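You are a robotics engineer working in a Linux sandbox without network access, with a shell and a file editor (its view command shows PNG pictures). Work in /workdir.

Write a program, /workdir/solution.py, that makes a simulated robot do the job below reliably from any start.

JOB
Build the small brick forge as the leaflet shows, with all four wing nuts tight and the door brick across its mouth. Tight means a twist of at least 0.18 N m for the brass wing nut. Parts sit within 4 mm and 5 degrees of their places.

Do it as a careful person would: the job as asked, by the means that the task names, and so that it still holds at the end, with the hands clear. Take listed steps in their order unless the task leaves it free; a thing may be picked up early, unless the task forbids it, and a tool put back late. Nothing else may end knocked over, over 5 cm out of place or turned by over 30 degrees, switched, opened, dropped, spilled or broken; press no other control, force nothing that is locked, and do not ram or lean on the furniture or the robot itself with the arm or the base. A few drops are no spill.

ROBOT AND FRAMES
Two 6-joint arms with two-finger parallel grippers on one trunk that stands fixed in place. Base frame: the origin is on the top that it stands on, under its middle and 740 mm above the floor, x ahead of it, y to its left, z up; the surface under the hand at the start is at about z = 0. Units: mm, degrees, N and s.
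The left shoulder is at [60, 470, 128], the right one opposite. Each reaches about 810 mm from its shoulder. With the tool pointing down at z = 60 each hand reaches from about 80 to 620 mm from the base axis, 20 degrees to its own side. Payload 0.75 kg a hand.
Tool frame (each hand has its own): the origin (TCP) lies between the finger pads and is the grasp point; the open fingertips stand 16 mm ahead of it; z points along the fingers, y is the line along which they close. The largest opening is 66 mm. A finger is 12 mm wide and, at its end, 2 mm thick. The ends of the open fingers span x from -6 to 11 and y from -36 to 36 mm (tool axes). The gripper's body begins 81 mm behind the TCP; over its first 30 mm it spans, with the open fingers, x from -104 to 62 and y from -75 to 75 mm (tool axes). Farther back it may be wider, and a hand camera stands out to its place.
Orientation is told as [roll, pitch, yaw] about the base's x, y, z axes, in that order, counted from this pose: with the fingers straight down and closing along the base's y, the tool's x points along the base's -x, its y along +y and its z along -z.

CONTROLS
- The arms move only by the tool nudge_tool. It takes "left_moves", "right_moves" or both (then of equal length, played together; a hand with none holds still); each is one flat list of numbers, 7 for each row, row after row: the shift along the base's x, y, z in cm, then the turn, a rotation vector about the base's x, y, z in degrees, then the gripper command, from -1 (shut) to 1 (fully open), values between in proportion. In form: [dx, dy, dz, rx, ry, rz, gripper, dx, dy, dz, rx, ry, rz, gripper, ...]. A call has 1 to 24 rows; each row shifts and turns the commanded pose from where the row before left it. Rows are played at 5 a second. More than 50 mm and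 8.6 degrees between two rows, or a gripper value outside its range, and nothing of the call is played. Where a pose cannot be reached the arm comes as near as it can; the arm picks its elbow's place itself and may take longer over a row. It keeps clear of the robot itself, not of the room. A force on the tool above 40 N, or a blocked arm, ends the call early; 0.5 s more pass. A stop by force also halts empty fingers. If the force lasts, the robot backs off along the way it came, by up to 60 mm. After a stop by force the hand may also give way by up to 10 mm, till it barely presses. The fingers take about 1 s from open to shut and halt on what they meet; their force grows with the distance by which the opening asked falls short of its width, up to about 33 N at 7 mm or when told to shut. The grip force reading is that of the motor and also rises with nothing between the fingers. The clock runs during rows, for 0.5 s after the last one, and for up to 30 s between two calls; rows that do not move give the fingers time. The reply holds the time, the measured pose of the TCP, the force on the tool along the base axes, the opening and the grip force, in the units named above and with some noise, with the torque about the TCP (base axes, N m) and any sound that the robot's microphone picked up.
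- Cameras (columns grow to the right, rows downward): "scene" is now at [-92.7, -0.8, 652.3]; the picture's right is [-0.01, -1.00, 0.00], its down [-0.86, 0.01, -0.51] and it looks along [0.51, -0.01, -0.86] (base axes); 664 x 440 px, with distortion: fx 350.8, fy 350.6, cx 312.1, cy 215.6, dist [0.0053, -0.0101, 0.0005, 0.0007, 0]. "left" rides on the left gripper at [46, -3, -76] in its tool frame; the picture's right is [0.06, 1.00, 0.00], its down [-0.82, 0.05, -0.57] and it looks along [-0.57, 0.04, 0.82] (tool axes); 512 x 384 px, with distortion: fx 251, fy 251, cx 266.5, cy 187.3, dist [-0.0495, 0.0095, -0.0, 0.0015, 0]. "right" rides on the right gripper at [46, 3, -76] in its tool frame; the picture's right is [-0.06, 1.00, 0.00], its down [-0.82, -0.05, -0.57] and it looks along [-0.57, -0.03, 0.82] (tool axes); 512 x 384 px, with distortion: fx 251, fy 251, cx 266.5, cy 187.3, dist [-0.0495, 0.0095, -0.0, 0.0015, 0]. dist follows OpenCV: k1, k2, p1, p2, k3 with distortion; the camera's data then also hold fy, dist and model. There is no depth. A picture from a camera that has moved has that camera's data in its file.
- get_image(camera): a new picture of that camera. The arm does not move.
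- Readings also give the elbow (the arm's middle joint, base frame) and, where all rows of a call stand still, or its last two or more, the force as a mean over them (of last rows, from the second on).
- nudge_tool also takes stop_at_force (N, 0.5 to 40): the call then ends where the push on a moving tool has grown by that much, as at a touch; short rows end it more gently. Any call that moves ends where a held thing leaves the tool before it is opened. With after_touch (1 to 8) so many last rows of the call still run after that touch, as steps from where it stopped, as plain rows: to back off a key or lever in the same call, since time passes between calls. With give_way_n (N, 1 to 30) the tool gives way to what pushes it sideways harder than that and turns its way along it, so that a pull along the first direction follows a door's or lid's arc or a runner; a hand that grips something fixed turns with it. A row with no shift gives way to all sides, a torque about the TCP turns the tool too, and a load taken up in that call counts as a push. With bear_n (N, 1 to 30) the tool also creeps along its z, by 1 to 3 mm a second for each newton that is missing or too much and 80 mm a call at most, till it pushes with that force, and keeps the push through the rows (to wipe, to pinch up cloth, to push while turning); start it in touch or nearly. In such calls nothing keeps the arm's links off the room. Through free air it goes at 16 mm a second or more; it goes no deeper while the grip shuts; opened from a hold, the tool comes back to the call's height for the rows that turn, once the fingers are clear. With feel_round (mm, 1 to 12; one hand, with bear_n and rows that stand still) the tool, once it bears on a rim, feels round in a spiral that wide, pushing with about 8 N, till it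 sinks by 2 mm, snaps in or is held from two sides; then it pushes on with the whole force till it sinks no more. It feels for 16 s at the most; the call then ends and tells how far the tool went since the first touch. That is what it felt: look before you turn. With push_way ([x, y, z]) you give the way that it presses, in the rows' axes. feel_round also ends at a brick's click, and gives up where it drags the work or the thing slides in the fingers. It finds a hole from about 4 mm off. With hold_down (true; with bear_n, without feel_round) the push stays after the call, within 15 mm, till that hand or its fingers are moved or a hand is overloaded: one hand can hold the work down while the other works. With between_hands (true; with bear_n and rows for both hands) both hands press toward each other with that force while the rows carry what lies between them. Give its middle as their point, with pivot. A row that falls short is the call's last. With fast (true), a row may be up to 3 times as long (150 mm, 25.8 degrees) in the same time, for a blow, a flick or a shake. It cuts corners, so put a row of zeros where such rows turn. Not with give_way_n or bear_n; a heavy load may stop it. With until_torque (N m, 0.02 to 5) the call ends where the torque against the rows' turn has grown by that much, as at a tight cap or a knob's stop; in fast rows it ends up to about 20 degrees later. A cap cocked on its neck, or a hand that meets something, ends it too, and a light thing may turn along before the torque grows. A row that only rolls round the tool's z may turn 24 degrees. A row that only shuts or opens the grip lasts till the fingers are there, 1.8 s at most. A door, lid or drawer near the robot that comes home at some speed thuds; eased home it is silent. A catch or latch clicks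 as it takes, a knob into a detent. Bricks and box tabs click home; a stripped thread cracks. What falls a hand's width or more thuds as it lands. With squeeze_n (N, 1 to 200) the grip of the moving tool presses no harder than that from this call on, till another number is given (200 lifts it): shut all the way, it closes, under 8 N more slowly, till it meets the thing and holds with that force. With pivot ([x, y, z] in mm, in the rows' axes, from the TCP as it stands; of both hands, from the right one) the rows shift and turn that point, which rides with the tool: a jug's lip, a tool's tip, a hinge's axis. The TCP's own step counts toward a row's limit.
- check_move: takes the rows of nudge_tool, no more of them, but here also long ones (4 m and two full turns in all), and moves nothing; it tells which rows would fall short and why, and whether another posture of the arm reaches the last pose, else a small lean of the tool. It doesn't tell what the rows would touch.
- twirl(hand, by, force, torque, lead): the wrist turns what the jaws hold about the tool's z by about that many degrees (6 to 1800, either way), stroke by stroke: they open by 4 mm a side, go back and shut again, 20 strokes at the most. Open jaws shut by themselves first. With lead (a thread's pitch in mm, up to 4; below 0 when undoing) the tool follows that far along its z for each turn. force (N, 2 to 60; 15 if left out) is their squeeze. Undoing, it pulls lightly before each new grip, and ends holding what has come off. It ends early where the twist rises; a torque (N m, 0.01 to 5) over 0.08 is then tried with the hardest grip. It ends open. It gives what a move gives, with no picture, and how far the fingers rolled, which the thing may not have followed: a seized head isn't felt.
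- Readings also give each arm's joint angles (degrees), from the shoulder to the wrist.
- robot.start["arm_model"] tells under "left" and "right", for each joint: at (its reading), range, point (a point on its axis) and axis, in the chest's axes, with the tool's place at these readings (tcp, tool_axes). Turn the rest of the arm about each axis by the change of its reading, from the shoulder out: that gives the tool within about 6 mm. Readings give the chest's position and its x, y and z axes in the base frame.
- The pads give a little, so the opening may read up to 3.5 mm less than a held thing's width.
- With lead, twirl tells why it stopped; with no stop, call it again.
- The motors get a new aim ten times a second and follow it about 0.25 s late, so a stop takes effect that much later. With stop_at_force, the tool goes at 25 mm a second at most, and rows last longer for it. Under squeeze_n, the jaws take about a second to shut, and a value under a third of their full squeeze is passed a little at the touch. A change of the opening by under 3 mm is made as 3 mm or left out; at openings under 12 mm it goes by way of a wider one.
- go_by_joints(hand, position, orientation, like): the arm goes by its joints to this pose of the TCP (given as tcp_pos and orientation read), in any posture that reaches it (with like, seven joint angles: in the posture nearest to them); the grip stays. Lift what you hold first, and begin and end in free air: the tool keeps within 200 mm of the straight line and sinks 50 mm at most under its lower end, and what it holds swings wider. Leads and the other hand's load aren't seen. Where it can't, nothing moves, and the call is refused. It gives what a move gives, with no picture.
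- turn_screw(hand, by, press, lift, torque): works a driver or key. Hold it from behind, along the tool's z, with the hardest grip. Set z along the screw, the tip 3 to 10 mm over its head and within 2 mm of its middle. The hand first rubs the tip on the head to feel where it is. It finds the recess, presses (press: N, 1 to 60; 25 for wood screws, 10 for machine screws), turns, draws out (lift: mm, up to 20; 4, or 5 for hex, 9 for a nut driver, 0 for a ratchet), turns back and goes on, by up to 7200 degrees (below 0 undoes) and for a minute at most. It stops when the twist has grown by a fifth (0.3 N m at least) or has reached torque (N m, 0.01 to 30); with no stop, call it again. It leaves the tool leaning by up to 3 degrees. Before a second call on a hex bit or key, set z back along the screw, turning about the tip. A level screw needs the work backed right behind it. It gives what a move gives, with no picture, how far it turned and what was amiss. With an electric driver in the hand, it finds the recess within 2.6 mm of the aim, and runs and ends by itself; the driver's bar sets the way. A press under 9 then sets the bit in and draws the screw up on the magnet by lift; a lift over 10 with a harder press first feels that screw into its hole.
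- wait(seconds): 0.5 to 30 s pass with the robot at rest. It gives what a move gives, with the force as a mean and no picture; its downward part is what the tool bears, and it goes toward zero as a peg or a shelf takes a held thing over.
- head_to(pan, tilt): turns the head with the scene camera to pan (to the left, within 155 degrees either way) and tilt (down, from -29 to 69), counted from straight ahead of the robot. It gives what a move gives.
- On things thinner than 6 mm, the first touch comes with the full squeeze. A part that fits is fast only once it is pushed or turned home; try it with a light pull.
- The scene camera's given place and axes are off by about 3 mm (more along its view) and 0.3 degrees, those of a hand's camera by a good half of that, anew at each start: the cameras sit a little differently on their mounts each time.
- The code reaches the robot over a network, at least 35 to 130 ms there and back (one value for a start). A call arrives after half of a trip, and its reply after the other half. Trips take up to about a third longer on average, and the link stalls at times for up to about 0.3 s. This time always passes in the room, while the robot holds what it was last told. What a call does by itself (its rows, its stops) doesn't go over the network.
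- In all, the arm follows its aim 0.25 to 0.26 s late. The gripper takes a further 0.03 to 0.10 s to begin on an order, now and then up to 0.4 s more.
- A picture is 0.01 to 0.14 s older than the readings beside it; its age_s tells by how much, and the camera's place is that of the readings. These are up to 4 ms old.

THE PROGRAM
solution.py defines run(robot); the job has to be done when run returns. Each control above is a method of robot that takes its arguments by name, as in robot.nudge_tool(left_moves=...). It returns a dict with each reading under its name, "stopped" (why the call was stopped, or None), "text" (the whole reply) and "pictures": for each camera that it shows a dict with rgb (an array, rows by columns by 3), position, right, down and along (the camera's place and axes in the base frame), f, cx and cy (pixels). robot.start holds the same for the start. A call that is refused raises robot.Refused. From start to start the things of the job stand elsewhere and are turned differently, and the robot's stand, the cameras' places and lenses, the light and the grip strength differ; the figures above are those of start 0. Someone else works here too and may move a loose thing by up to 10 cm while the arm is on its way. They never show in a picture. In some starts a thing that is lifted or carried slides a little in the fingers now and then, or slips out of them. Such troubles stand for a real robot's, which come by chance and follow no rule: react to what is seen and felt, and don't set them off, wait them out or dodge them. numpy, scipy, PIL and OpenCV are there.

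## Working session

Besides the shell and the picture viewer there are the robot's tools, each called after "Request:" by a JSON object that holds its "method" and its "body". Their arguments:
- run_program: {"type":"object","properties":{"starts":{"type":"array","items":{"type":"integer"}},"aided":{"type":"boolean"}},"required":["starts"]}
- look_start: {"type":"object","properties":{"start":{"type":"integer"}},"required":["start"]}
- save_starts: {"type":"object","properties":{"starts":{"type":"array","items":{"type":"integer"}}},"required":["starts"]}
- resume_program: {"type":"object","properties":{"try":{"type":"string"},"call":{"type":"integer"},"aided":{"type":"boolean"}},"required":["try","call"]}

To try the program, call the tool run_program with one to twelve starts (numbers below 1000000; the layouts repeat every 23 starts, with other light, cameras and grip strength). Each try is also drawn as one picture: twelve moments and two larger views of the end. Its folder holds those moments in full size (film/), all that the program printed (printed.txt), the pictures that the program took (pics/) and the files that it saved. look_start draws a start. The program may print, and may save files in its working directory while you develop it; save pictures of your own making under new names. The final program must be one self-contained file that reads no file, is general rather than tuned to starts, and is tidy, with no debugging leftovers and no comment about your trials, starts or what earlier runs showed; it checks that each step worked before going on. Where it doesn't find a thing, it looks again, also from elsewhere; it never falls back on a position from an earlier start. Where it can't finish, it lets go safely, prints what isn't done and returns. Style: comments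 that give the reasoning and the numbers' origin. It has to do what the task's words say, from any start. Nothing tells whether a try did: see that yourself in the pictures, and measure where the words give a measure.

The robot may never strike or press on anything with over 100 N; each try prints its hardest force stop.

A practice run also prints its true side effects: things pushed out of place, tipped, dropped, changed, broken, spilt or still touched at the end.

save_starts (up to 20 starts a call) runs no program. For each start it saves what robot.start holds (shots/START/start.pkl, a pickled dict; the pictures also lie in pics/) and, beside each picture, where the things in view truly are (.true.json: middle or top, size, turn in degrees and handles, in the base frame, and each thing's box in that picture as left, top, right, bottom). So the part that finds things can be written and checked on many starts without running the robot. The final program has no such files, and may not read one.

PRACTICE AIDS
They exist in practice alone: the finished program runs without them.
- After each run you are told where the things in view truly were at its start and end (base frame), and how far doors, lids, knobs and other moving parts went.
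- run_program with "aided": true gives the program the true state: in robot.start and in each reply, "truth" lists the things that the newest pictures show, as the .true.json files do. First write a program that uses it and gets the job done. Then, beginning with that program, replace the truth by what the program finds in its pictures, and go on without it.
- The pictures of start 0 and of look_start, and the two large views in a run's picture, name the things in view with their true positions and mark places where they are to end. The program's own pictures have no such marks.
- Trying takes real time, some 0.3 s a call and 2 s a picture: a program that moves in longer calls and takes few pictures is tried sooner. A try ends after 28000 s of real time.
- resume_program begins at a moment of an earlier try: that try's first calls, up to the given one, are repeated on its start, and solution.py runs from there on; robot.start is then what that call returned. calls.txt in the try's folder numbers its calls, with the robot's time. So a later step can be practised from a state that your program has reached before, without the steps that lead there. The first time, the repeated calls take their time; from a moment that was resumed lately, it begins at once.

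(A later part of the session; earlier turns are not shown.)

View /workdir/tmp/a.png

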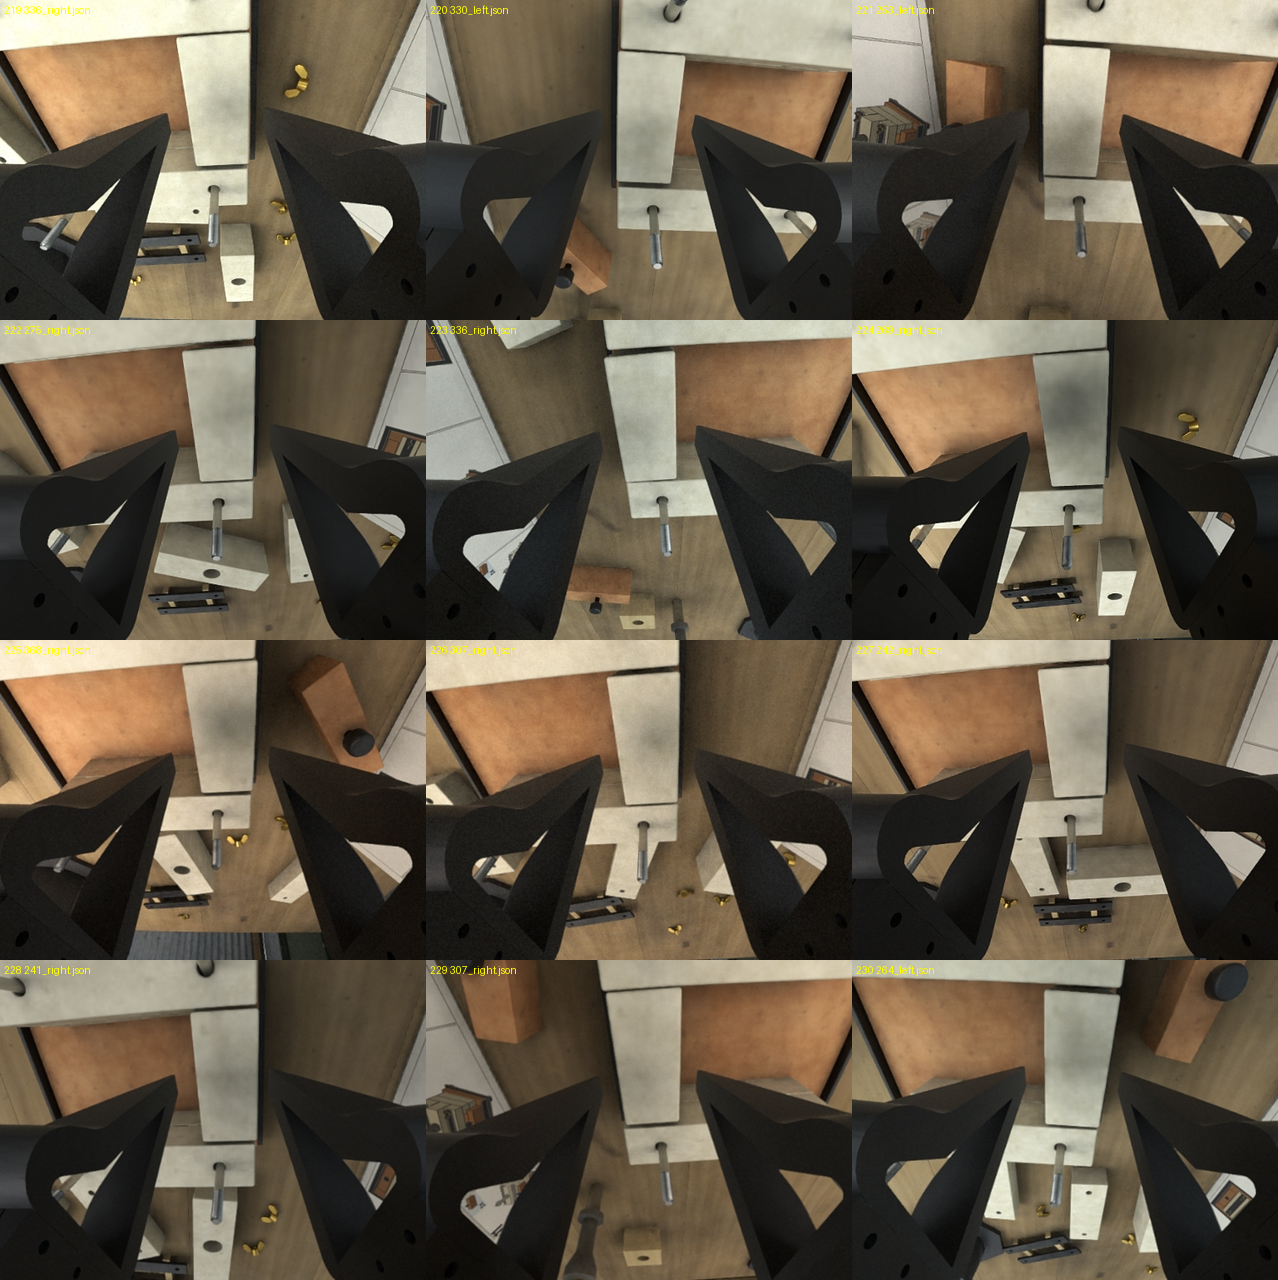

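Request:
{"method": "run_program", "body": {"starts": [208,209,210,211,212,213,214,215,216,217,218,245], "aided": false}}

```text
start 208: the program ran to its end; ended at 1828 s after 1014 calls; force stops 0; side effects: none; picture: runs/040_start208/film.png
truly, at the start (base frame, mm): forge base middle [313.0, -90.0, 74.0], turned -90.0 degrees; wall brick middle [292.0, 51.0, 16.0], turned -84.0 degrees; wall brick middle [173.0, 172.0, 16.0], turned -100.0 degrees; wall brick middle [128.0, -27.0, 16.0], turned -153.0 degrees; wall brick middle [293.0, 355.0, 16.0], turned 126.0 degrees; short brick middle [492.0, 8.0, 16.0], turned 36.0 degrees; roof brick middle [62.0, -184.0, 16.0], turned -156.0 degrees; clamp strap middle [265.0, -434.0, 15.0], turned -8.0 degrees; short brick middle [485.0, 214.0, 16.0], turned -145.0 degrees; roof brick middle [585.0, -432.0, 16.0], turned -19.0 degrees; clamp strap middle [257.0, -490.0, 15.0], turned -8.0 degrees; burner brick middle [368.0, -300.0, 28.0], turned -141.0 degrees; gas burner middle [421.0, 131.0, 74.0], turned -130.0 degrees; door brick middle [497.0, -162.0, 37.0], turned 90.0 degrees; brass wing nut middle [397.0, -540.0, 5.0], turned 104.0 degrees; brass wing nut middle [407.0, -640.0, 5.0], turned -79.0 degrees
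truly, at the end (base frame, mm): forge base middle [314.0, -90.0, 74.0], turned -90.0 degrees; wall brick middle [335.0, -31.0, 54.0], turned -89.0 degrees; wall brick middle [335.0, -30.0, 86.0], turned -90.0 degrees; wall brick middle [335.0, -149.0, 54.0], turned -90.0 degrees; wall brick middle [336.0, -148.0, 86.0], turned 90.0 degrees; roof brick middle [387.0, -90.0, 118.0], turned -90.0 degrees; clamp strap middle [386.0, -90.0, 136.0], turned -89.0 degrees; roof brick middle [284.0, -91.0, 118.0], turned -91.0 degrees; clamp strap middle [284.0, -89.0, 136.0], turned 89.0 degrees; burner brick middle [334.0, -90.0, 130.0], turned 90.0 degrees; gas burner middle [333.0, -90.0, 181.0], turned 108.0 degrees; door brick middle [241.0, -91.0, 75.0], turned -90.0 degrees; brass wing nut middle [284.0, -31.0, 148.0], turned -161.0 degrees; brass wing nut middle [284.0, -149.0, 148.0], turned 5.0 degrees; brass wing nut middle [386.0, -149.0, 148.0], turned 173.0 degrees; brass wing nut middle [386.0, -31.0, 148.0], turned -52.0 degrees
The forge is built and its wing nuts are tight.

start 209: the program ran to its end; ended at 1952 s after 1188 calls; force stops 0; side effects: none; picture: runs/040_start209/film.png
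truly, at the start (base frame, mm): forge base middle [409.0, 55.0, 74.0], turned 101.0 degrees; wall brick middle [287.0, 224.0, 16.0], turned -89.0 degrees; wall brick middle [199.0, 344.0, 16.0], turned 134.0 degrees; wall brick middle [291.0, 521.0, 16.0], turned 21.0 degrees; wall brick middle [497.0, 581.0, 16.0], turned -96.0 degrees; short brick middle [351.0, 298.0, 16.0], turned 158.0 degrees; roof brick middle [179.0, 99.0, 16.0], turned -63.0 degrees; clamp strap middle [304.0, -321.0, 15.0], turned -3.0 degrees; short brick middle [525.0, 385.0, 16.0], turned -10.0 degrees; roof brick middle [225.0, -102.0, 16.0], turned -99.0 degrees; clamp strap middle [301.0, -376.0, 15.0], turned -3.0 degrees; burner brick middle [591.0, -316.0, 28.0], turned -146.0 degrees; gas burner middle [436.0, 405.0, 74.0], turned 171.0 degrees; door brick middle [518.0, 247.0, 37.0], turned -102.0 degrees; brass wing nut middle [524.0, -190.0, 5.0], turned 58.0 degrees; brass wing nut middle [476.0, -242.0, 5.0], turned 56.0 degrees
truly, at the end (base frame, mm): forge base middle [409.0, 55.0, 74.0], turned 101.0 degrees; wall brick middle [399.0, -8.0, 54.0], turned -79.0 degrees; wall brick middle [376.0, 109.0, 54.0], turned -79.0 degrees; wall brick middle [398.0, -8.0, 86.0], turned 101.0 degrees; wall brick middle [377.0, 109.0, 86.0], turned -79.0 degrees; short brick middle [329.0, 40.0, 54.0], turned 101.0 degrees; roof brick middle [338.0, 41.0, 118.0], turned -79.0 degrees; clamp strap middle [338.0, 42.0, 136.0], turned -79.0 degrees; short brick middle [331.0, 40.0, 86.0], turned -79.0 degrees; roof brick middle [437.0, 60.0, 118.0], turned -79.0 degrees; clamp strap middle [439.0, 60.0, 136.0], turned 101.0 degrees; burner brick middle [388.0, 51.0, 130.0],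 turned -79.0 degrees; gas burner middle [389.0, 51.0, 181.0], turned 79.0 degrees; door brick middle [480.0, 70.0, 75.0], turned 100.0 degrees; brass wing nut middle [449.0, 2.0, 148.0], turned 117.0 degrees; brass wing nut middle [426.0, 118.0, 148.0], turned -49.0 degrees
The forge is built and its wing nuts are tight.

start 210: the program ran to its end; ended at 2022 s after 1166 calls; force stops 0; side effects: none; picture: runs/040_start210/film.png
truly, at the start (base frame, mm): forge base middle [331.0, 3.0, 74.0], turned -88.0 degrees; wall brick middle [287.0, 154.0, 16.0], turned -85.0 degrees; wall brick middle [168.0, 72.0, 16.0], turned 176.0 degrees; wall brick middle [428.0, 248.0, 16.0], turned 92.0 degrees; wall brick middle [302.0, 517.0, 16.0], turned -46.0 degrees; short brick middle [515.0, 373.0, 16.0], turned 110.0 degrees; roof brick middle [364.0, -464.0, 16.0], turned 12.0 degrees; clamp strap middle [234.0, -327.0, 15.0], turned -10.0 degrees; short brick middle [177.0, 293.0, 16.0], turned -179.0 degrees; roof brick middle [111.0, -158.0, 16.0], turned -81.0 degrees; clamp strap middle [225.0, -383.0, 15.0], turned -10.0 degrees; burner brick middle [474.0, -202.0, 28.0], turned 99.0 degrees; gas burner middle [280.0, 229.0, 74.0], turned 66.0 degrees; door brick middle [497.0, 63.0, 37.0], turned 85.0 degrees; brass wing nut middle [485.0, -87.0, 5.0], turned 83.0 degrees; brass wing nut middle [618.0, -277.0, 5.0], turned -99.0 degrees
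truly, at the end (base frame, mm): forge base middle [331.0, 3.0, 74.0], turned -88.0 degrees; wall brick middle [351.0, 63.0, 86.0], turned 92.0 degrees; wall brick middle [351.0, 63.0, 54.0], turned 92.0 degrees; wall brick middle [355.0, -56.0, 54.0], turned 91.0 degrees; wall brick middle [354.0, -56.0, 86.0], turned -89.0 degrees; roof brick middle [301.0, 2.0, 118.0], turned 92.0 degrees; clamp strap middle [404.0, 5.0, 136.0], turned -89.0 degrees; roof brick middle [405.0, 5.0, 118.0], turned -89.0 degrees; clamp strap middle [301.0, 1.0, 136.0], turned 91.0 degrees; burner brick middle [354.0, 4.0, 130.0], turned 92.0 degrees; gas burner middle [354.0, 3.0, 181.0], turned 43.0 degrees; door brick middle [259.0, 2.0, 75.0], turned 92.0 degrees; brass wing nut middle [402.0, 64.0, 148.0], turned -33.0 degrees; brass wing nut middle [304.0, -57.0, 148.0], turned 166.0 degrees; brass wing nut middle [406.0, -54.0, 148.0], turned -43.0 degrees; brass wing nut middle [300.0, 61.0, 148.0], turned -93.0 degrees
The forge is built and its wing nuts are tight.

start 211: the program ran to its end; ended at 1830 s after 1098 calls; force stops 0; side effects: none; picture: runs/040_start211/film.png
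truly, at the start (base frame, mm): forge base middle [299.0, -127.0, 74.0], turned -89.0 degrees; wall brick middle [342.0, 63.0, 16.0], turned -155.0 degrees; wall brick middle [100.0, -18.0, 16.0], turned 10.0 degrees; wall brick middle [159.0, 186.0, 16.0], turned -70.0 degrees; wall brick middle [379.0, 210.0, 16.0], turned -63.0 degrees; short brick middle [473.0, -100.0, 16.0], turned 114.0 degrees; roof brick middle [35.0, -202.0, 16.0], turned -139.0 degrees; clamp strap middle [349.0, -490.0, 15.0], turned -20.0 degrees; short brick middle [200.0, 331.0, 16.0], turned 13.0 degrees; roof brick middle [302.0, -351.0, 16.0], turned -23.0 degrees; clamp strap middle [329.0, -543.0, 15.0], turned -20.0 degrees; burner brick middle [517.0, -368.0, 28.0], turned -91.0 degrees; gas burner middle [560.0, 287.0, 74.0], turned 26.0 degrees; door brick middle [422.0, 435.0, 37.0], turned 130.0 degrees; brass wing nut middle [181.0, -527.0, 5.0], turned 60.0 degrees; brass wing nut middle [462.0, -176.0, 5.0], turned 24.0 degrees
truly, at the end (base frame, mm): forge base middle [299.0, -127.0, 74.0], turned -89.0 degrees; wall brick middle [320.0, -67.0, 54.0], turned -89.0 degrees; wall brick middle [321.0, -185.0, 54.0], turned -89.0 degrees; wall brick middle [321.0, -186.0, 86.0], turned -89.0 degrees; wall brick middle [320.0, -67.0, 86.0], turned -90.0 degrees; roof brick middle [270.0, -127.0, 118.0], turned 91.0 degrees; clamp strap middle [372.0, -125.0, 136.0], turned 90.0 degrees; roof brick middle [371.0, -124.0, 118.0], turned -89.0 degrees; clamp strap middle [270.0, -127.0, 136.0], turned -90.0 degrees; burner brick middle [321.0, -126.0, 130.0], turned 91.0 degrees; gas burner middle [320.0, -126.0, 181.0], turned -110.0 degrees; door brick middle [226.0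, -129.0, 75.0], turned -89.0 degrees; brass wing nut middle [269.0, -68.0, 148.0], turned 172.0 degrees; brass wing nut middle [373.0, -184.0, 148.0], turned -174.0 degrees; brass wing nut middle [371.0, -66.0, 148.0], turned -160.0 degrees; brass wing nut middle [271.0, -186.0, 148.0], turned -48.0 degrees
The forge is built and its wing nuts are tight.

start 212: the program ran to its end; ended at 1822 s after 1072 calls; force stops 0; side effects: none; picture: runs/040_start212/film.png
truly, at the start (base frame, mm): forge base middle [282.0, 26.0, 74.0], turned -89.0 degrees; wall brick middle [87.0, 172.0, 16.0], turned 82.0 degrees; wall brick middle [97.0, 278.0, 16.0], turned -113.0 degrees; wall brick middle [265.0, 429.0, 16.0], turned -85.0 degrees; wall brick middle [594.0, 294.0, 16.0], turned 65.0 degrees; short brick middle [334.0, 189.0, 16.0], turned -162.0 degrees; roof brick middle [85.0, -174.0, 16.0], turned 26.0 degrees; clamp strap middle [246.0, -349.0, 15.0], turned 26.0 degrees; short brick middle [611.0, 422.0, 16.0], turned -1.0 degrees; roof brick middle [303.0, -200.0, 16.0], turned -113.0 degrees; clamp strap middle [271.0, -400.0, 15.0], turned 26.0 degrees; burner brick middle [452.0, -190.0, 28.0], turned 54.0 degrees; gas burner middle [367.0, 286.0, 74.0], turned -25.0 degrees; door brick middle [496.0, 70.0, 37.0], turned -118.0 degrees; brass wing nut middle [433.0, -83.0, 5.0], turned 18.0 degrees; brass wing nut middle [530.0, -329.0, 5.0], turned -172.0 degrees
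truly, at the end (base frame, mm): forge base middle [281.0, 27.0, 74.0], turned -89.0 degrees; wall brick middle [301.0, 87.0, 54.0], turned 91.0 degrees; wall brick middle [305.0, -31.0, 54.0], turned -89.0 degrees; wall brick middle [302.0, 87.0, 86.0], turned 91.0 degrees; wall brick middle [303.0, -31.0, 86.0], turned 91.0 degrees; roof brick middle [251.0, 25.0, 118.0], turned 91.0 degrees; clamp strap middle [354.0, 27.0, 136.0], turned 90.0 degrees; roof brick middle [354.0, 27.0, 118.0], turned -89.0 degrees; clamp strap middle [252.0, 25.0, 136.0], turned 90.0 degrees; burner brick middle [303.0, 26.0, 130.0], turned -89.0 degrees; gas burner middle [304.0, 26.0, 181.0], turned -90.0 degrees; door brick middle [207.0, 24.0, 75.0], turned -88.0 degrees; brass wing nut middle [353.0, 87.0, 148.0], turned 79.0 degrees; brass wing nut middle [251.0, 85.0, 148.0], turned 73.0 degrees; brass wing nut middle [355.0, -31.0, 148.0], turned 44.0 degrees; brass wing nut middle [253.0, -33.0, 148.0], turned -150.0 degrees
The forge is built and its wing nuts are tight.

start 213: the program ran to its end; ended at 1768 s after 1025 calls; force stops 0; side effects: none; picture: runs/040_start213/film.png
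truly, at the start (base frame, mm): forge base middle [271.0, -51.0, 74.0], turned -88.0 degrees; wall brick middle [296.0, 117.0, 16.0], turned 80.0 degrees; wall brick middle [279.0, 187.0, 16.0], turned -91.0 degrees; wall brick middle [84.0, 122.0, 16.0], turned -179.0 degrees; wall brick middle [121.0, 292.0, 16.0], turned 134.0 degrees; short brick middle [484.0, 143.0, 16.0], turned -115.0 degrees; roof brick middle [155.0, -284.0, 16.0], turned 153.0 degrees; clamp strap middle [322.0, -408.0, 15.0], turned -5.0 degrees; short brick middle [515.0, 372.0, 16.0], turned -123.0 degrees; roof brick middle [346.0, -304.0, 16.0], turned -25.0 degrees; clamp strap middle [317.0, -464.0, 15.0], turned -5.0 degrees; burner brick middle [464.0, 0.0, 28.0], turned -62.0 degrees; gas burner middle [416.0, 278.0, 74.0], turned 26.0 degrees; door brick middle [268.0, 254.0, 37.0], turned -15.0 degrees; brass wing nut middle [486.0, -435.0, 5.0], turned -161.0 degrees; brass wing nut middle [471.0, -387.0, 5.0], turned -109.0 degrees
truly, at the end (base frame, mm): forge base middle [271.0, -51.0, 74.0], turned -88.0 degrees; wall brick middle [290.0, 10.0, 54.0], turned -88.0 degrees; wall brick middle [296.0, -109.0, 54.0], turned -88.0 degrees; wall brick middle [290.0, 10.0, 86.0], turned -88.0 degrees; wall brick middle [294.0, -110.0, 86.0], turned -88.0 degrees; roof brick middle [243.0, -52.0, 118.0], turned 92.0 degrees; clamp strap middle [344.0, -47.0, 136.0], turned -89.0 degrees; roof brick middle [343.0, -48.0, 118.0], turned 92.0 degrees; clamp strap middle [242.0, -51.0, 136.0], turned 91.0 degrees; burner brick middle [293.0, -51.0, 130.0], turned -88.0 degrees; gas burner middle [293.0, -51.0, 181.0], turned -53.0 degrees; door brick middle [197.0, -54.0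, 75.0], turned -87.0 degrees; brass wing nut middle [244.0, -111.0, 148.0], turned -13.0 degrees; brass wing nut middle [240.0, 7.0, 148.0], turned -145.0 degrees; brass wing nut middle [346.0, -107.0, 148.0], turned 152.0 degrees; brass wing nut middle [342.0, 11.0, 148.0], turned 162.0 degrees
The forge is built and its wing nuts are tight.

start 214: the program ran to its end; ended at 1750 s after 1043 calls; force stops 0; side effects: none; picture: runs/040_start214/film.png
truly, at the start (base frame, mm): forge base middle [313.0, 26.0, 74.0], turned -89.0 degrees; wall brick middle [142.0, 12.0, 16.0], turned -14.0 degrees; wall brick middle [230.0, 191.0, 16.0], turned -67.0 degrees; wall brick middle [192.0, 329.0, 16.0], turned -92.0 degrees; wall brick middle [333.0, 492.0, 16.0], turned -172.0 degrees; short brick middle [362.0, 203.0, 16.0], turned 124.0 degrees; roof brick middle [200.0, -189.0, 16.0], turned 95.0 degrees; clamp strap middle [351.0, -349.0, 15.0], turned -7.0 degrees; short brick middle [614.0, 332.0, 16.0], turned -113.0 degrees; roof brick middle [377.0, -223.0, 16.0], turned -42.0 degrees; clamp strap middle [344.0, -404.0, 15.0], turned -7.0 degrees; burner brick middle [532.0, -426.0, 28.0], turned 176.0 degrees; gas burner middle [468.0, 154.0, 74.0], turned -21.0 degrees; door brick middle [484.0, 250.0, 37.0], turned 172.0 degrees; brass wing nut middle [184.0, -388.0, 5.0], turned 139.0 degrees; brass wing nut middle [392.0, -458.0, 5.0], turned 173.0 degrees
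truly, at the end (base frame, mm): forge base middle [313.0, 26.0, 74.0], turned -89.0 degrees; wall brick middle [335.0, -33.0, 54.0], turned -89.0 degrees; wall brick middle [334.0, 86.0, 54.0], turned -89.0 degrees; wall brick middle [334.0, 84.0, 86.0], turned -89.0 degrees; wall brick middle [335.0, -32.0, 86.0], turned -89.0 degrees; roof brick middle [283.0, 26.0, 118.0], turned 90.0 degrees; clamp strap middle [385.0, 26.0, 136.0], turned 90.0 degrees; roof brick middle [384.0, 27.0, 118.0], turned -89.0 degrees; clamp strap middle [283.0, 25.0, 136.0], turned -90.0 degrees; burner brick middle [333.0, 26.0, 130.0], turned 91.0 degrees; gas burner middle [334.0, 25.0, 181.0], turned -38.0 degrees; door brick middle [240.0, 25.0, 75.0], turned -89.0 degrees; brass wing nut middle [386.0, -32.0, 148.0], turned -72.0 degrees; brass wing nut middle [284.0, -33.0, 148.0], turned -162.0 degrees; brass wing nut middle [282.0, 85.0, 148.0], turned -54.0 degrees; brass wing nut middle [384.0, 86.0, 148.0], turned 140.0 degrees
The forge is built and its wing nuts are tight.

start 215: the program ran to its end; ended at 1640 s after 1065 calls; force stops 0; side effects: none; picture: runs/040_start215/film.png
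truly, at the start (base frame, mm): forge base middle [314.0, 60.0, 74.0], turned -90.0 degrees; wall brick middle [133.0, 71.0, 16.0], turned -153.0 degrees; wall brick middle [266.0, 301.0, 16.0], turned -90.0 degrees; wall brick middle [283.0, 377.0, 16.0], turned -86.0 degrees; wall brick middle [259.0, 537.0, 16.0], turned 173.0 degrees; short brick middle [275.0, 212.0, 16.0], turned 37.0 degrees; roof brick middle [498.0, -124.0, 16.0], turned 106.0 degrees; clamp strap middle [368.0, -297.0, 15.0], turned 0.0 degrees; short brick middle [586.0, 385.0, 16.0], turned 155.0 degrees; roof brick middle [222.0, -130.0, 16.0], turned -122.0 degrees; clamp strap middle [368.0, -353.0, 15.0], turned 0.0 degrees; burner brick middle [389.0, -155.0, 28.0], turned -89.0 degrees; gas burner middle [622.0, 461.0, 74.0], turned -139.0 degrees; door brick middle [445.0, 274.0, 37.0], turned 105.0 degrees; brass wing nut middle [514.0, -363.0, 5.0], turned -84.0 degrees; brass wing nut middle [303.0, -437.0, 5.0], turned -9.0 degrees
truly, at the end (base frame, mm): forge base middle [314.0, 60.0, 74.0], turned -90.0 degrees; wall brick middle [334.0, 2.0, 54.0], turned -90.0 degrees; wall brick middle [334.0, 120.0, 54.0], turned -90.0 degrees; wall brick middle [336.0, 119.0, 86.0], turned -90.0 degrees; wall brick middle [334.0, 1.0, 86.0], turned -90.0 degrees; short brick middle [393.0, 60.0, 54.0], turned -90.0 degrees; roof brick middle [386.0, 60.0, 118.0], turned 90.0 degrees; clamp strap middle [386.0, 61.0, 136.0], turned -91.0 degrees; short brick middle [393.0, 59.0, 86.0], turned 90.0 degrees; roof brick middle [284.0, 59.0, 118.0], turned -90.0 degrees; clamp strap middle [283.0, 59.0, 136.0], turned 90.0 degrees; burner brick middle [389.0, -155.0, 28.0], turned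 -89.0 degrees; gas burner middle [622.0, 461.0, 74.0], turned -139.0 degrees; door brick middle [445.0, 274.0, 37.0], turned 105.0 degrees; brass wing nut middle [386.0, 1.0, 148.0], turned -103.0 degrees; brass wing nut middle [284.0, 119.0, 148.0], turned -43.0 degrees
Stopped: gave up on the wing nut: the wing nut is not where it was seen.
Not done: wing nut, burner brick, burner, door brick.

start 216: the program ran to its end; ended at 1852 s after 1145 calls; force stops 0; side effects: none; picture: runs/040_start216/film.png
truly, at the start (base frame, mm): forge base middle [314.0, -90.0, 74.0], turned -90.0 degrees; wall brick middle [608.0, 188.0, 16.0], turned 97.0 degrees; wall brick middle [132.0, 60.0, 16.0], turned -91.0 degrees; wall brick middle [365.0, 210.0, 16.0], turned -81.0 degrees; wall brick middle [144.0, 163.0, 16.0], turned -104.0 degrees; short brick middle [501.0, -123.0, 16.0], turned -166.0 degrees; roof brick middle [95.0, -237.0, 16.0], turned -16.0 degrees; clamp strap middle [326.0, -453.0, 15.0], turned -13.0 degrees; short brick middle [295.0, 79.0, 16.0], turned -147.0 degrees; roof brick middle [239.0, -284.0, 16.0], turned -88.0 degrees; clamp strap middle [313.0, -508.0, 15.0], turned -13.0 degrees; burner brick middle [397.0, -305.0, 28.0], turned -90.0 degrees; gas burner middle [142.0, 362.0, 74.0], turned -157.0 degrees; door brick middle [442.0, 78.0, 37.0], turned -115.0 degrees; brass wing nut middle [515.0, -272.0, 5.0], turned -11.0 degrees; brass wing nut middle [380.0, -609.0, 5.0], turned 134.0 degrees
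truly, at the end (base frame, mm): forge base middle [313.0, -90.0, 74.0], turned -90.0 degrees; wall brick middle [336.0, -149.0, 86.0], turned -90.0 degrees; wall brick middle [335.0, -32.0, 54.0], turned -90.0 degrees; wall brick middle [334.0, -150.0, 54.0], turned -90.0 degrees; wall brick middle [336.0, -32.0, 86.0], turned -90.0 degrees; roof brick middle [285.0, -90.0, 118.0], turned -90.0 degrees; clamp strap middle [385.0, -89.0, 136.0], turned 90.0 degrees; roof brick middle [386.0, -89.0, 118.0], turned 90.0 degrees; clamp strap middle [284.0, -89.0, 136.0], turned -91.0 degrees; burner brick middle [335.0, -88.0, 130.0], turned -90.0 degrees; gas burner middle [335.0, -89.0, 181.0], turned -41.0 degrees; door brick middle [240.0, -91.0, 75.0], turned -92.0 degrees; brass wing nut middle [386.0, -31.0, 148.0], turned -74.0 degrees; brass wing nut middle [284.0, -149.0, 148.0], turned 10.0 degrees; brass wing nut middle [284.0, -31.0, 148.0], turned -177.0 degrees; brass wing nut middle [386.0, -149.0, 148.0], turned 172.0 degrees
The forge is built and its wing nuts are tight.

start 217: the program ran to its end; ended at 1902 s after 1105 calls; force stops 0; side effects: none; picture: runs/040_start217/film.png
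truly, at the start (base frame, mm): forge base middle [325.0, 9.0, 74.0], turned -90.0 degrees; wall brick middle [515.0, 279.0, 16.0], turned 93.0 degrees; wall brick middle [294.0, 190.0, 16.0], turned -76.0 degrees; wall brick middle [166.0, 308.0, 16.0], turned -106.0 degrees; wall brick middle [235.0, 451.0, 16.0], turned -22.0 degrees; short brick middle [93.0, 59.0, 16.0], turned 108.0 degrees; roof brick middle [67.0, -112.0, 16.0], turned 164.0 degrees; clamp strap middle [361.0, -323.0, 15.0], turned 3.0 degrees; short brick middle [559.0, 379.0, 16.0], turned 160.0 degrees; roof brick middle [246.0, -203.0, 16.0], turned -93.0 degrees; clamp strap middle [364.0, -379.0, 15.0], turned 3.0 degrees; burner brick middle [450.0, -159.0, 28.0], turned 158.0 degrees; gas burner middle [465.0, 484.0, 74.0], turned -61.0 degrees; door brick middle [505.0, 180.0, 37.0], turned -68.0 degrees; brass wing nut middle [661.0, -257.0, 5.0], turned 26.0 degrees; brass wing nut middle [510.0, -250.0, 5.0], turned -43.0 degrees
truly, at the end (base frame, mm): forge base middle [325.0, 8.0, 74.0], turned -90.0 degrees; wall brick middle [346.0, -51.0, 54.0], turned -90.0 degrees; wall brick middle [346.0, 68.0, 54.0], turned -90.0 degrees; wall brick middle [346.0, 67.0, 86.0], turned -90.0 degrees; wall brick middle [346.0, -50.0, 86.0], turned 90.0 degrees; roof brick middle [295.0, 7.0, 118.0], turned 90.0 degrees; clamp strap middle [397.0, 7.0, 136.0], turned 89.0 degrees; roof brick middle [397.0, 9.0, 118.0], turned -90.0 degrees; clamp strap middle [295.0, 7.0, 136.0], turned 89.0 degrees; burner brick middle [345.0, 9.0, 130.0], turned 90.0 degrees; gas burner middle [346.0, 10.0, 181.0], turned 44.0 degrees; door brick middle [252.0, 6.0, 75.0], turned 88.0 degrees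; brass wing nut middle [295.0, -51.0, 148.0], turned -12.0 degrees; brass wing nut middle [397.0, 67.0, 148.0], turned -86.0 degrees; brass wing nut middle [295.0, 67.0, 148.0], turned -38.0 degrees; brass wing nut middle [397.0, -51.0, 148.0], turned 91.0 degrees
The forge is built and its wing nuts are tight.

start 218: the program ran to its end; ended at 1831 s after 1060 calls; force stops 0; side effects: none; picture: runs/040_start218/film.png
truly, at the start (base frame, mm): forge base middle [353.0, 10.0, 74.0], turned -90.0 degrees; wall brick middle [114.0, 92.0, 16.0], turned 112.0 degrees; wall brick middle [285.0, 229.0, 16.0], turned -179.0 degrees; wall brick middle [641.0, 352.0, 16.0], turned 139.0 degrees; wall brick middle [235.0, 388.0, 16.0], turned -66.0 degrees; short brick middle [414.0, 313.0, 16.0], turned -68.0 degrees; roof brick middle [99.0, -181.0, 16.0], turned -57.0 degrees; clamp strap middle [298.0, -326.0, 15.0], turned -11.0 degrees; short brick middle [322.0, 559.0, 16.0], turned 34.0 degrees; roof brick middle [309.0, -184.0, 16.0], turned -84.0 degrees; clamp strap middle [287.0, -381.0, 15.0], turned -11.0 degrees; burner brick middle [351.0, -498.0, 28.0], turned 147.0 degrees; gas burner middle [404.0, 185.0, 74.0], turned -174.0 degrees; door brick middle [531.0, 161.0, 37.0], turned 88.0 degrees; brass wing nut middle [548.0, -276.0, 5.0], turned 104.0 degrees; brass wing nut middle [484.0, -338.0, 5.0], turned -175.0 degrees
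truly, at the end (base frame, mm): forge base middle [353.0, 10.0, 74.0], turned -90.0 degrees; wall brick middle [375.0, -49.0, 54.0], turned 91.0 degrees; wall brick middle [374.0, 68.0, 54.0], turned 90.0 degrees; wall brick middle [375.0, -50.0, 86.0], turned 90.0 degrees; wall brick middle [375.0, 69.0, 86.0], turned -90.0 degrees; roof brick middle [324.0, 9.0, 118.0], turned 90.0 degrees; clamp strap middle [426.0, 11.0, 136.0], turned 89.0 degrees; roof brick middle [426.0, 10.0, 118.0], turned -90.0 degrees; clamp strap middle [323.0, 10.0, 136.0], turned 90.0 degrees; burner brick middle [375.0, 10.0, 130.0], turned 90.0 degrees; gas burner middle [374.0, 11.0, 181.0], turned -177.0 degrees; door brick middle [280.0, 9.0, 75.0], turned 91.0 degrees; brass wing nut middle [324.0, -50.0, 148.0], turned 15.0 degrees; brass wing nut middle [324.0, 68.0, 148.0], turned 140.0 degrees; brass wing nut middle [426.0, 69.0, 148.0], turned -173.0 degrees; brass wing nut middle [426.0, -49.0, 148.0], turned 126.0 degrees
The forge is built and its wing nuts are tight.

start 245: the program ran to its end; ended at 1758 s after 1014 calls; force stops 0; side effects: none; picture: runs/040_start245/film.png
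truly, at the start (base frame, mm): forge base middle [315.0, -91.0, 74.0], turned -92.0 degrees; wall brick middle [298.0, 69.0, 16.0], turned -92.0 degrees; wall brick middle [280.0, 129.0, 16.0], turned -89.0 degrees; wall brick middle [286.0, 215.0, 16.0], turned -115.0 degrees; wall brick middle [209.0, 330.0, 16.0], turned 106.0 degrees; short brick middle [487.0, -51.0, 16.0], turned -133.0 degrees; roof brick middle [122.0, -212.0, 16.0], turned -73.0 degrees; clamp strap middle [286.0, -462.0, 15.0], turned 2.0 degrees; short brick middle [532.0, 264.0, 16.0], turned 34.0 degrees; roof brick middle [495.0, -323.0, 16.0], turned -84.0 degrees; clamp strap middle [289.0, -518.0, 15.0], turned 2.0 degrees; burner brick middle [357.0, -320.0, 28.0], turned -25.0 degrees; gas burner middle [629.0, 278.0, 74.0], turned 115.0 degrees; door brick middle [469.0, 131.0, 37.0], turned -16.0 degrees; brass wing nut middle [643.0, -352.0, 5.0], turned -101.0 degrees; brass wing nut middle [64.0, -347.0, 5.0], turned 86.0 degrees
truly, at the end (base frame, mm): forge base middle [315.0, -91.0, 74.0], turned -92.0 degrees; wall brick middle [338.0, -34.0, 54.0], turned -92.0 degrees; wall brick middle [334.0, -151.0, 54.0], turned -92.0 degrees; wall brick middle [340.0, -33.0, 86.0], turned 88.0 degrees; wall brick middle [334.0, -151.0, 86.0], turned -92.0 degrees; roof brick middle [285.0, -91.0, 118.0], turned -92.0 degrees; clamp strap middle [387.0, -94.0, 136.0], turned 88.0 degrees; roof brick middle [387.0, -95.0, 118.0], turned 88.0 degrees; clamp strap middle [286.0, -90.0, 136.0], turned 87.0 degrees; burner brick middle [337.0, -93.0, 130.0], turned -92.0 degrees; gas burner middle [336.0, -93.0, 181.0], turned -13.0 degrees; door brick middle [242.0, -89.0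, 75.0], turned -92.0 degrees; brass wing nut middle [390.0, -35.0, 148.0], turned 110.0 degrees; brass wing nut middle [288.0, -31.0, 148.0], turned 20.0 degrees; brass wing nut middle [283.0, -149.0, 148.0], turned -168.0 degrees; brass wing nut middle [385.0, -153.0, 148.0], turned 174.0 degrees
The forge is built and its wing nuts are tight.
```

View /workdir/runs/040_start215/film.png

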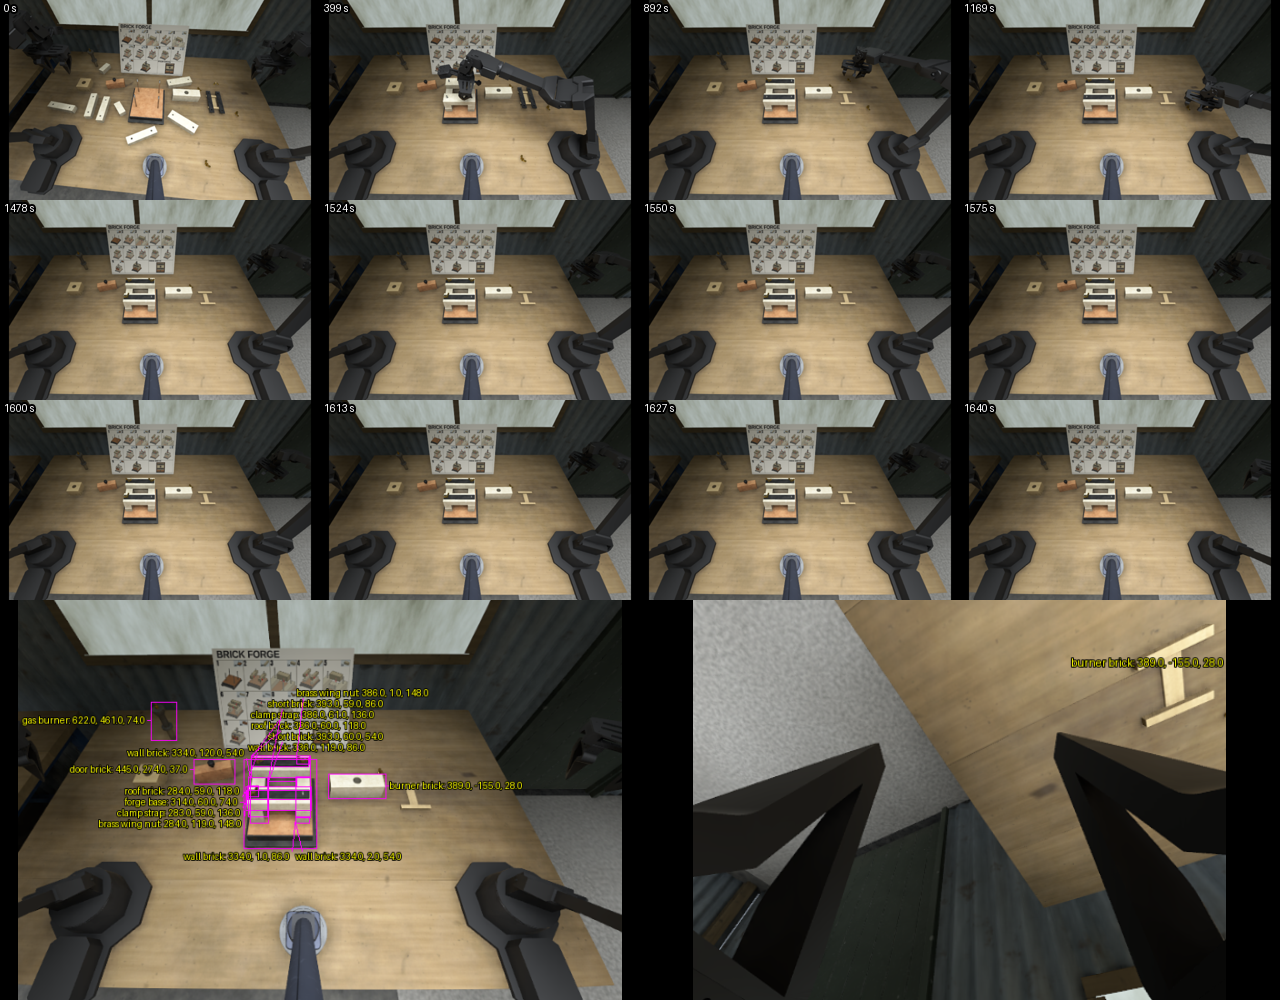

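```bash
cd /workdir; cp solution.py tmp/solution_v10.py; rm -rf tmp/src_v10; cp -r src tmp/src_v10; cat src/70_job.py; ls runs/040_start215/pics | grep png | sort -n | tail -120 | tr '\n' ' '
```

```text
# ---------------------------------------------------------------------------
# Moving the hands through free air, and keeping track of where things are.
# ---------------------------------------------------------------------------

# How a part may sit in the fingers, in the tool's axes: the pads fix it across, but not along them.
IN_HAND = spread((1.5, 0.7, 1.5), (1.0, 2.5, 1.0))
CARRIED = spread((1.0, 0.1, 1.0), (0.3, 1.5, 0.3))
TWISTED = spread(0, (1.5, 0, 2.5))  # a nut held by its wing tips can also turn askew
SLID = spread((6, 1.5, 6), (3, 14, 3))  # about the pads
SWUNG = spread((2.5, 0.7, 2.5), (7, 12, 10))  # the door's knob is a ball, which can turn any way


class Scout:
    def __init__(self, robot):
        self.robot = robot
        self.world = World(robot)
        self.plan = Planner(self.world)
        self.attempt = None  # the arm that is at work, and the pose that it makes for
        self.vanished = False  # whether a thing has gone from its place since the last survey

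    def travel(self, arm, T, opening=None):
        """Takes a hand through free air to a pose."""
        goal = arm.reach(T)
        if goal is None:
            raise Trouble(f"the {arm.side} arm does not reach that far")
        if opening is not None:
            arm.opening = opening
        arm.follow(self.plan.path(arm, goal, arm.width if arm.load else max(arm.width, arm.opening)), 30 if arm.load else 42)

    def park(self, arm):
        side = np.sign(arm.shoulder[1])
        T = grip_at((230, 540 * side, 270), 180 + 25 * side, 0, 0)
        if gap(arm.T, T)[0] > 40 and not arm.load:
            self.travel(arm, T)

    def make_way(self, arm):
        for other in self.world.arms:
            if other is not arm:
                self.park(other)

    def rise(self, arm, height):
        """Straight up by a height, or as much of it as the arm can."""
        heights = [h for h in np.linspace(height, 0, 9) if arm.reach(raised(arm.T, h)) is not None]
        if heights and heights[0] > 1:
            arm.follow(arm.line(raised(arm.T, heights[0])), 14)

    def lift_clear(self, arm, least):
        """Straight up till the hand and its load are free of rods, holder and neighbours."""
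        obstacles, load = self.plan.obstacles(), arm.load and (arm.load.shape, arm.load.local)
        free = (h for h in range(least, 160, 8)
                if self.plan.room(arm, arm.angles_for(raised(arm.T, h)), arm.width, obstacles, 8, load) > 7)
        self.rise(arm, next(free, least))

    def missing(self):
        return [kind for kind in KINDS if len(self.world.known(kind)) < kind.count]

    def blends_in(self, load):
        """Over the base, whose colour it has, the door's edges are fainter than those of its shadow."""
        return load.kind is DOOR and norm(load.T[:2, 3] - self.world.base.T[:2, 3]) < 150

    def look(self, arm):
        """A picture from a hand. What it holds may have slid, and is then sought more widely."""
        world, load = self.world, arm.load
        if load and not self.blends_in(load):
            world.loosen(load, CARRIED + (load.kind is NUT) * TWISTED)
        picture = world.look(arm.side)
        if world.known(BASE) and norm(arm.T[:2, 3] - world.base.T[:2, 3]) < 130:
            world.follow_forge(picture, [(4, 2)])
        if load and picture.supports.get(load, 0) < 0.55:
            about_pads = lever(10 * Z - load.local[:3, 3])
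            world.loosen(load, about_pads @ (SWUNG if load.kind is DOOR else SLID) @ about_pads.T)
            picture.supports.update(world.fit(picture, [load]))
        self.review(picture)
        return picture

    def review(self, picture):
        for thing in self.world.known():
            if thing.doubts and thing in picture.supports and thing.parent is None and thing is not self.world.base:
                self.refind(picture, thing)
        if NUT in self.missing():
            self.world.spot_nuts(picture)

    def refind(self, picture, thing):
        """Looks for a thing near where it was: someone may have moved it by 10 cm. If it is not
        found but its colour is still there, it stays in the map as something to keep clear of."""
        world, kind, was = self.world, thing.kind, thing.T
        world.lose(thing)
        if world.detect(picture, [kind], was[:3, 3], 120 + kind.shape.radius, usual=False):
            return
        if world.tint(picture, kind, inv(picture.eye.T) @ was) > 0.5:
            world.set_down(thing, was, 3, 4)
        else:
            self.vanished = True

    def glance(self):
        """A picture from the head, to notice what has been moved."""
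        picture = self.world.look("scene")
        self.world.follow_forge(picture)
        self.review(picture)
        if self.vanished or self.world.base.doubts:
            self.survey()

    def survey(self):
        """Three pictures from the head, with the arms out of the way. Clear finds go first, so that
        they can account for their pixels before the doubtful ones are weighed."""
        world, pictures = self.world, []
        for arm in world.arms:
            self.park(arm)
        for pan in (28, -28, 0):
            self.robot.head_to(pan=pan, tilt=55)
            pictures.insert(0, world.look("scene"))
            world.follow_forge(pictures[0])
            for thing in world.known():
                if thing.doubts and thing.parent is None and thing is not world.base:
                    world.lose(thing)
        # The holder's wood differs little from the table's, so it needs less merit.
        for kinds, least, usual in (([BASE, LEAFLET], 0.5, True), (KINDS, 0.75, True), (KINDS, 0.75, True),
                                    (KINDS, 0.62, False), ([HOLDER], 0.38, True)):
            for picture in pictures:
                world.recall(picture)
                world.detect(picture, [kind for kind in kinds if kind is not NUT], usual=usual, least=least)
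        for picture in pictures:
            world.recall(picture)
            world.spot_nuts(picture)
        self.vanished = False

    def view(self, arm, point, height):
        """Shows a hand's camera a point from about a height over it."""
        for rise, lean, aside in itertools.product((0, 50), (0, -15, 15, -30, 30), (150, -150, 90, -90, 30, -30)):
            T = grip_at(point, heading_of(point - arm.shoulder) + aside, lean, 0)
            camera = T @ self.world.eyes[arm.side].local
            # The fingers hide the lower half of the picture, so the point is put above its middle.
            sight = unit(camera[:3, 2] - 0.3 * camera[:3, 1])
            T = pose(point + sight * (height + rise + 76) / sight[2] - camera[:3, 3]) @ T
            q = arm.reach(T)
            if q is not None and self.plan.strain(q) < 1 and self.plan.room(arm, q, OPEN, self.plan.obstacles(), 35) >= 35:
                self.make_way(arm)
                self.travel(arm, T, OPEN)
                return self.look(arm)
        return None

    def view_by_either(self, point, *heights):
        """Like view, by the nearer hand that can."""
        arms = sorted(self.world.arms, key=lambda arm: norm(arm.shoulder - point))
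        return next(filter(None, (self.view(arm, point, height) for height in heights for arm in arms)), None)

    def calibrate(self):
        """Each hand looks at its side of the table, which tells its errors before it comes near anything."""
        for arm in self.world.arms:
            side = np.sign(arm.shoulder[1])
            for x, y in ((280, 330), (420, 200), (260, 110)):
                picture = self.view(arm, np.array([x, side * y, 0.0]), 215)
                if picture:
                    self.world.detect(picture, [kind for kind in self.missing() if kind is not NUT], least=0.7)

    def loose(self, kind):
        return [thing for thing in self.world.known(kind) if not thing.built_in]

    def look_for(self, point, kinds, usual=True):
        """Looks at a point of the table with a hand. Every look spots missing nuts by itself."""
        picture = self.view_by_either(point, 170)
        if picture:
            self.world.detect(picture, [kind for kind in kinds if kind is not NUT], usual=usual, least=0.7 if usual else 0.6)

    def seek(self, kind):
        """Looks for a missing part: from the head, then with the hands over the whole table."""
        self.survey()
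        places = [np.array([x, y, 0.0]) for x in (120, 330, 540) for y in range(-600, 601, 200)]
        # What the head cannot see lies behind other things, most of all behind the forge.
        places.sort(key=lambda p: norm(p - self.world.base.T[:3, 3] - 170 * X) if self.world.known(BASE) else 0)
        for point in places:
            if self.loose(kind):
                return
            self.look_for(point, [kind], usual=False)
        if not self.loose(kind):
            raise Missing(f"no loose {kind.name} is to be seen")

    def inspect(self, thing):
        """Has a hand look closely at a part of which only the place is known."""
        kind, was, spot = thing.kind, thing.T, thing.T[:3, 3] * [1, 1, 0]
        picture = self.view_by_either(spot, *((60, 140) if kind is NUT else (150,)))
        self.world.lose(thing)
        if picture and self.world.detect(picture, [kind], spot, 20 + 1.2 * kind.shape.radius, usual=False):
            return
        if not self.search_forge(thing, was):
            if picture:
                self.world.spot_nuts(picture)
            raise Trouble(f"the {kind.name} is not where it was seen")

    def search_forge(self, thing, was):
        """Looks on the forge, from more and more sides, for a part that was lost near it. Returns whether it is there."""
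        world, middle = self.world, self.world.base.T[:2, 3]
        if thing.kind is NUT or norm(was[:2, 3] - middle) > 140 + thing.shape.radius:
            return False
        for arm in world.arms:
            self.park(arm)
        pictures = [world.freeze(world.look("scene"))]
        for spot, arm in itertools.product((was[:2, 3], middle - 90 * world.base.T[:2, 0]), world.arms):
            picture = self.view(arm, np.r_[spot, 90], 180)
            if picture:
                pictures.append(world.freeze(picture))
                if len(pictures) > 2 and world.find_fallen(pictures, thing, was):
                    return True
        return False
608_right.png 618_right.png 624_scene.png 626_right.png 627_scene.png 629_right.png 631_right.png 639_right.png 641_right.png 643_right.png 651_left.png 690_left.png 712_left.png 723_left.png 743_left.png 755_left.png 756_scene.png 759_right.png 760_scene.png 762_right.png 764_right.png 771_right.png 775_scene.png 777_right.png 778_scene.png 780_right.png 782_right.png 789_right.png 796_scene.png 798_right.png 799_scene.png 803_left.png 805_left.png 816_left.png 819_left.png 821_left.png 829_left.png 866_left.png 904_left.png 915_left.png 916_scene.png 919_right.png 922_scene.png 924_right.png 927_scene.png 929_right.png 932_scene.png 934_right.png 937_scene.png 939_right.png 942_scene.png 944_right.png 947_scene.png 949_right.png 952_scene.png 954_right.png 957_scene.png 959_right.png 962_scene.png 964_right.png 967_scene.png 970_left.png 973_scene.png 976_right.png 979_scene.png 981_right.png 984_scene.png 986_right.png 989_scene.png 991_right.png 994_scene.png 996_right.png 999_scene.png 1001_right.png 1004_scene.png 1006_right.png 1009_scene.png 1011_right.png 1014_scene.png 1016_right.png 1019_scene.png 1021_right.png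 1024_scene.png 1026_right.png 1029_scene.png 1031_right.png 1034_scene.png 1036_right.png 1039_scene.png 1041_right.png 1044_scene.png 1046_right.png 1049_scene.png 1051_right.png 1054_scene.png 1056_right.png 1059_scene.png 1061_right.png 1064_scene.png 1066_right.png 1069_scene.png 1071_right.png 1074_scene.png 1076_right.png 1079_scene.png 1081_right.png 1084_scene.png 1086_right.png 1089_scene.png 1091_right.png 1094_scene.png 1096_right.png 1099_scene.png 1101_right.png 1104_scene.png 1106_right.png 1109_scene.png 1111_right.png 1114_scene.png 1116_right.png 
```

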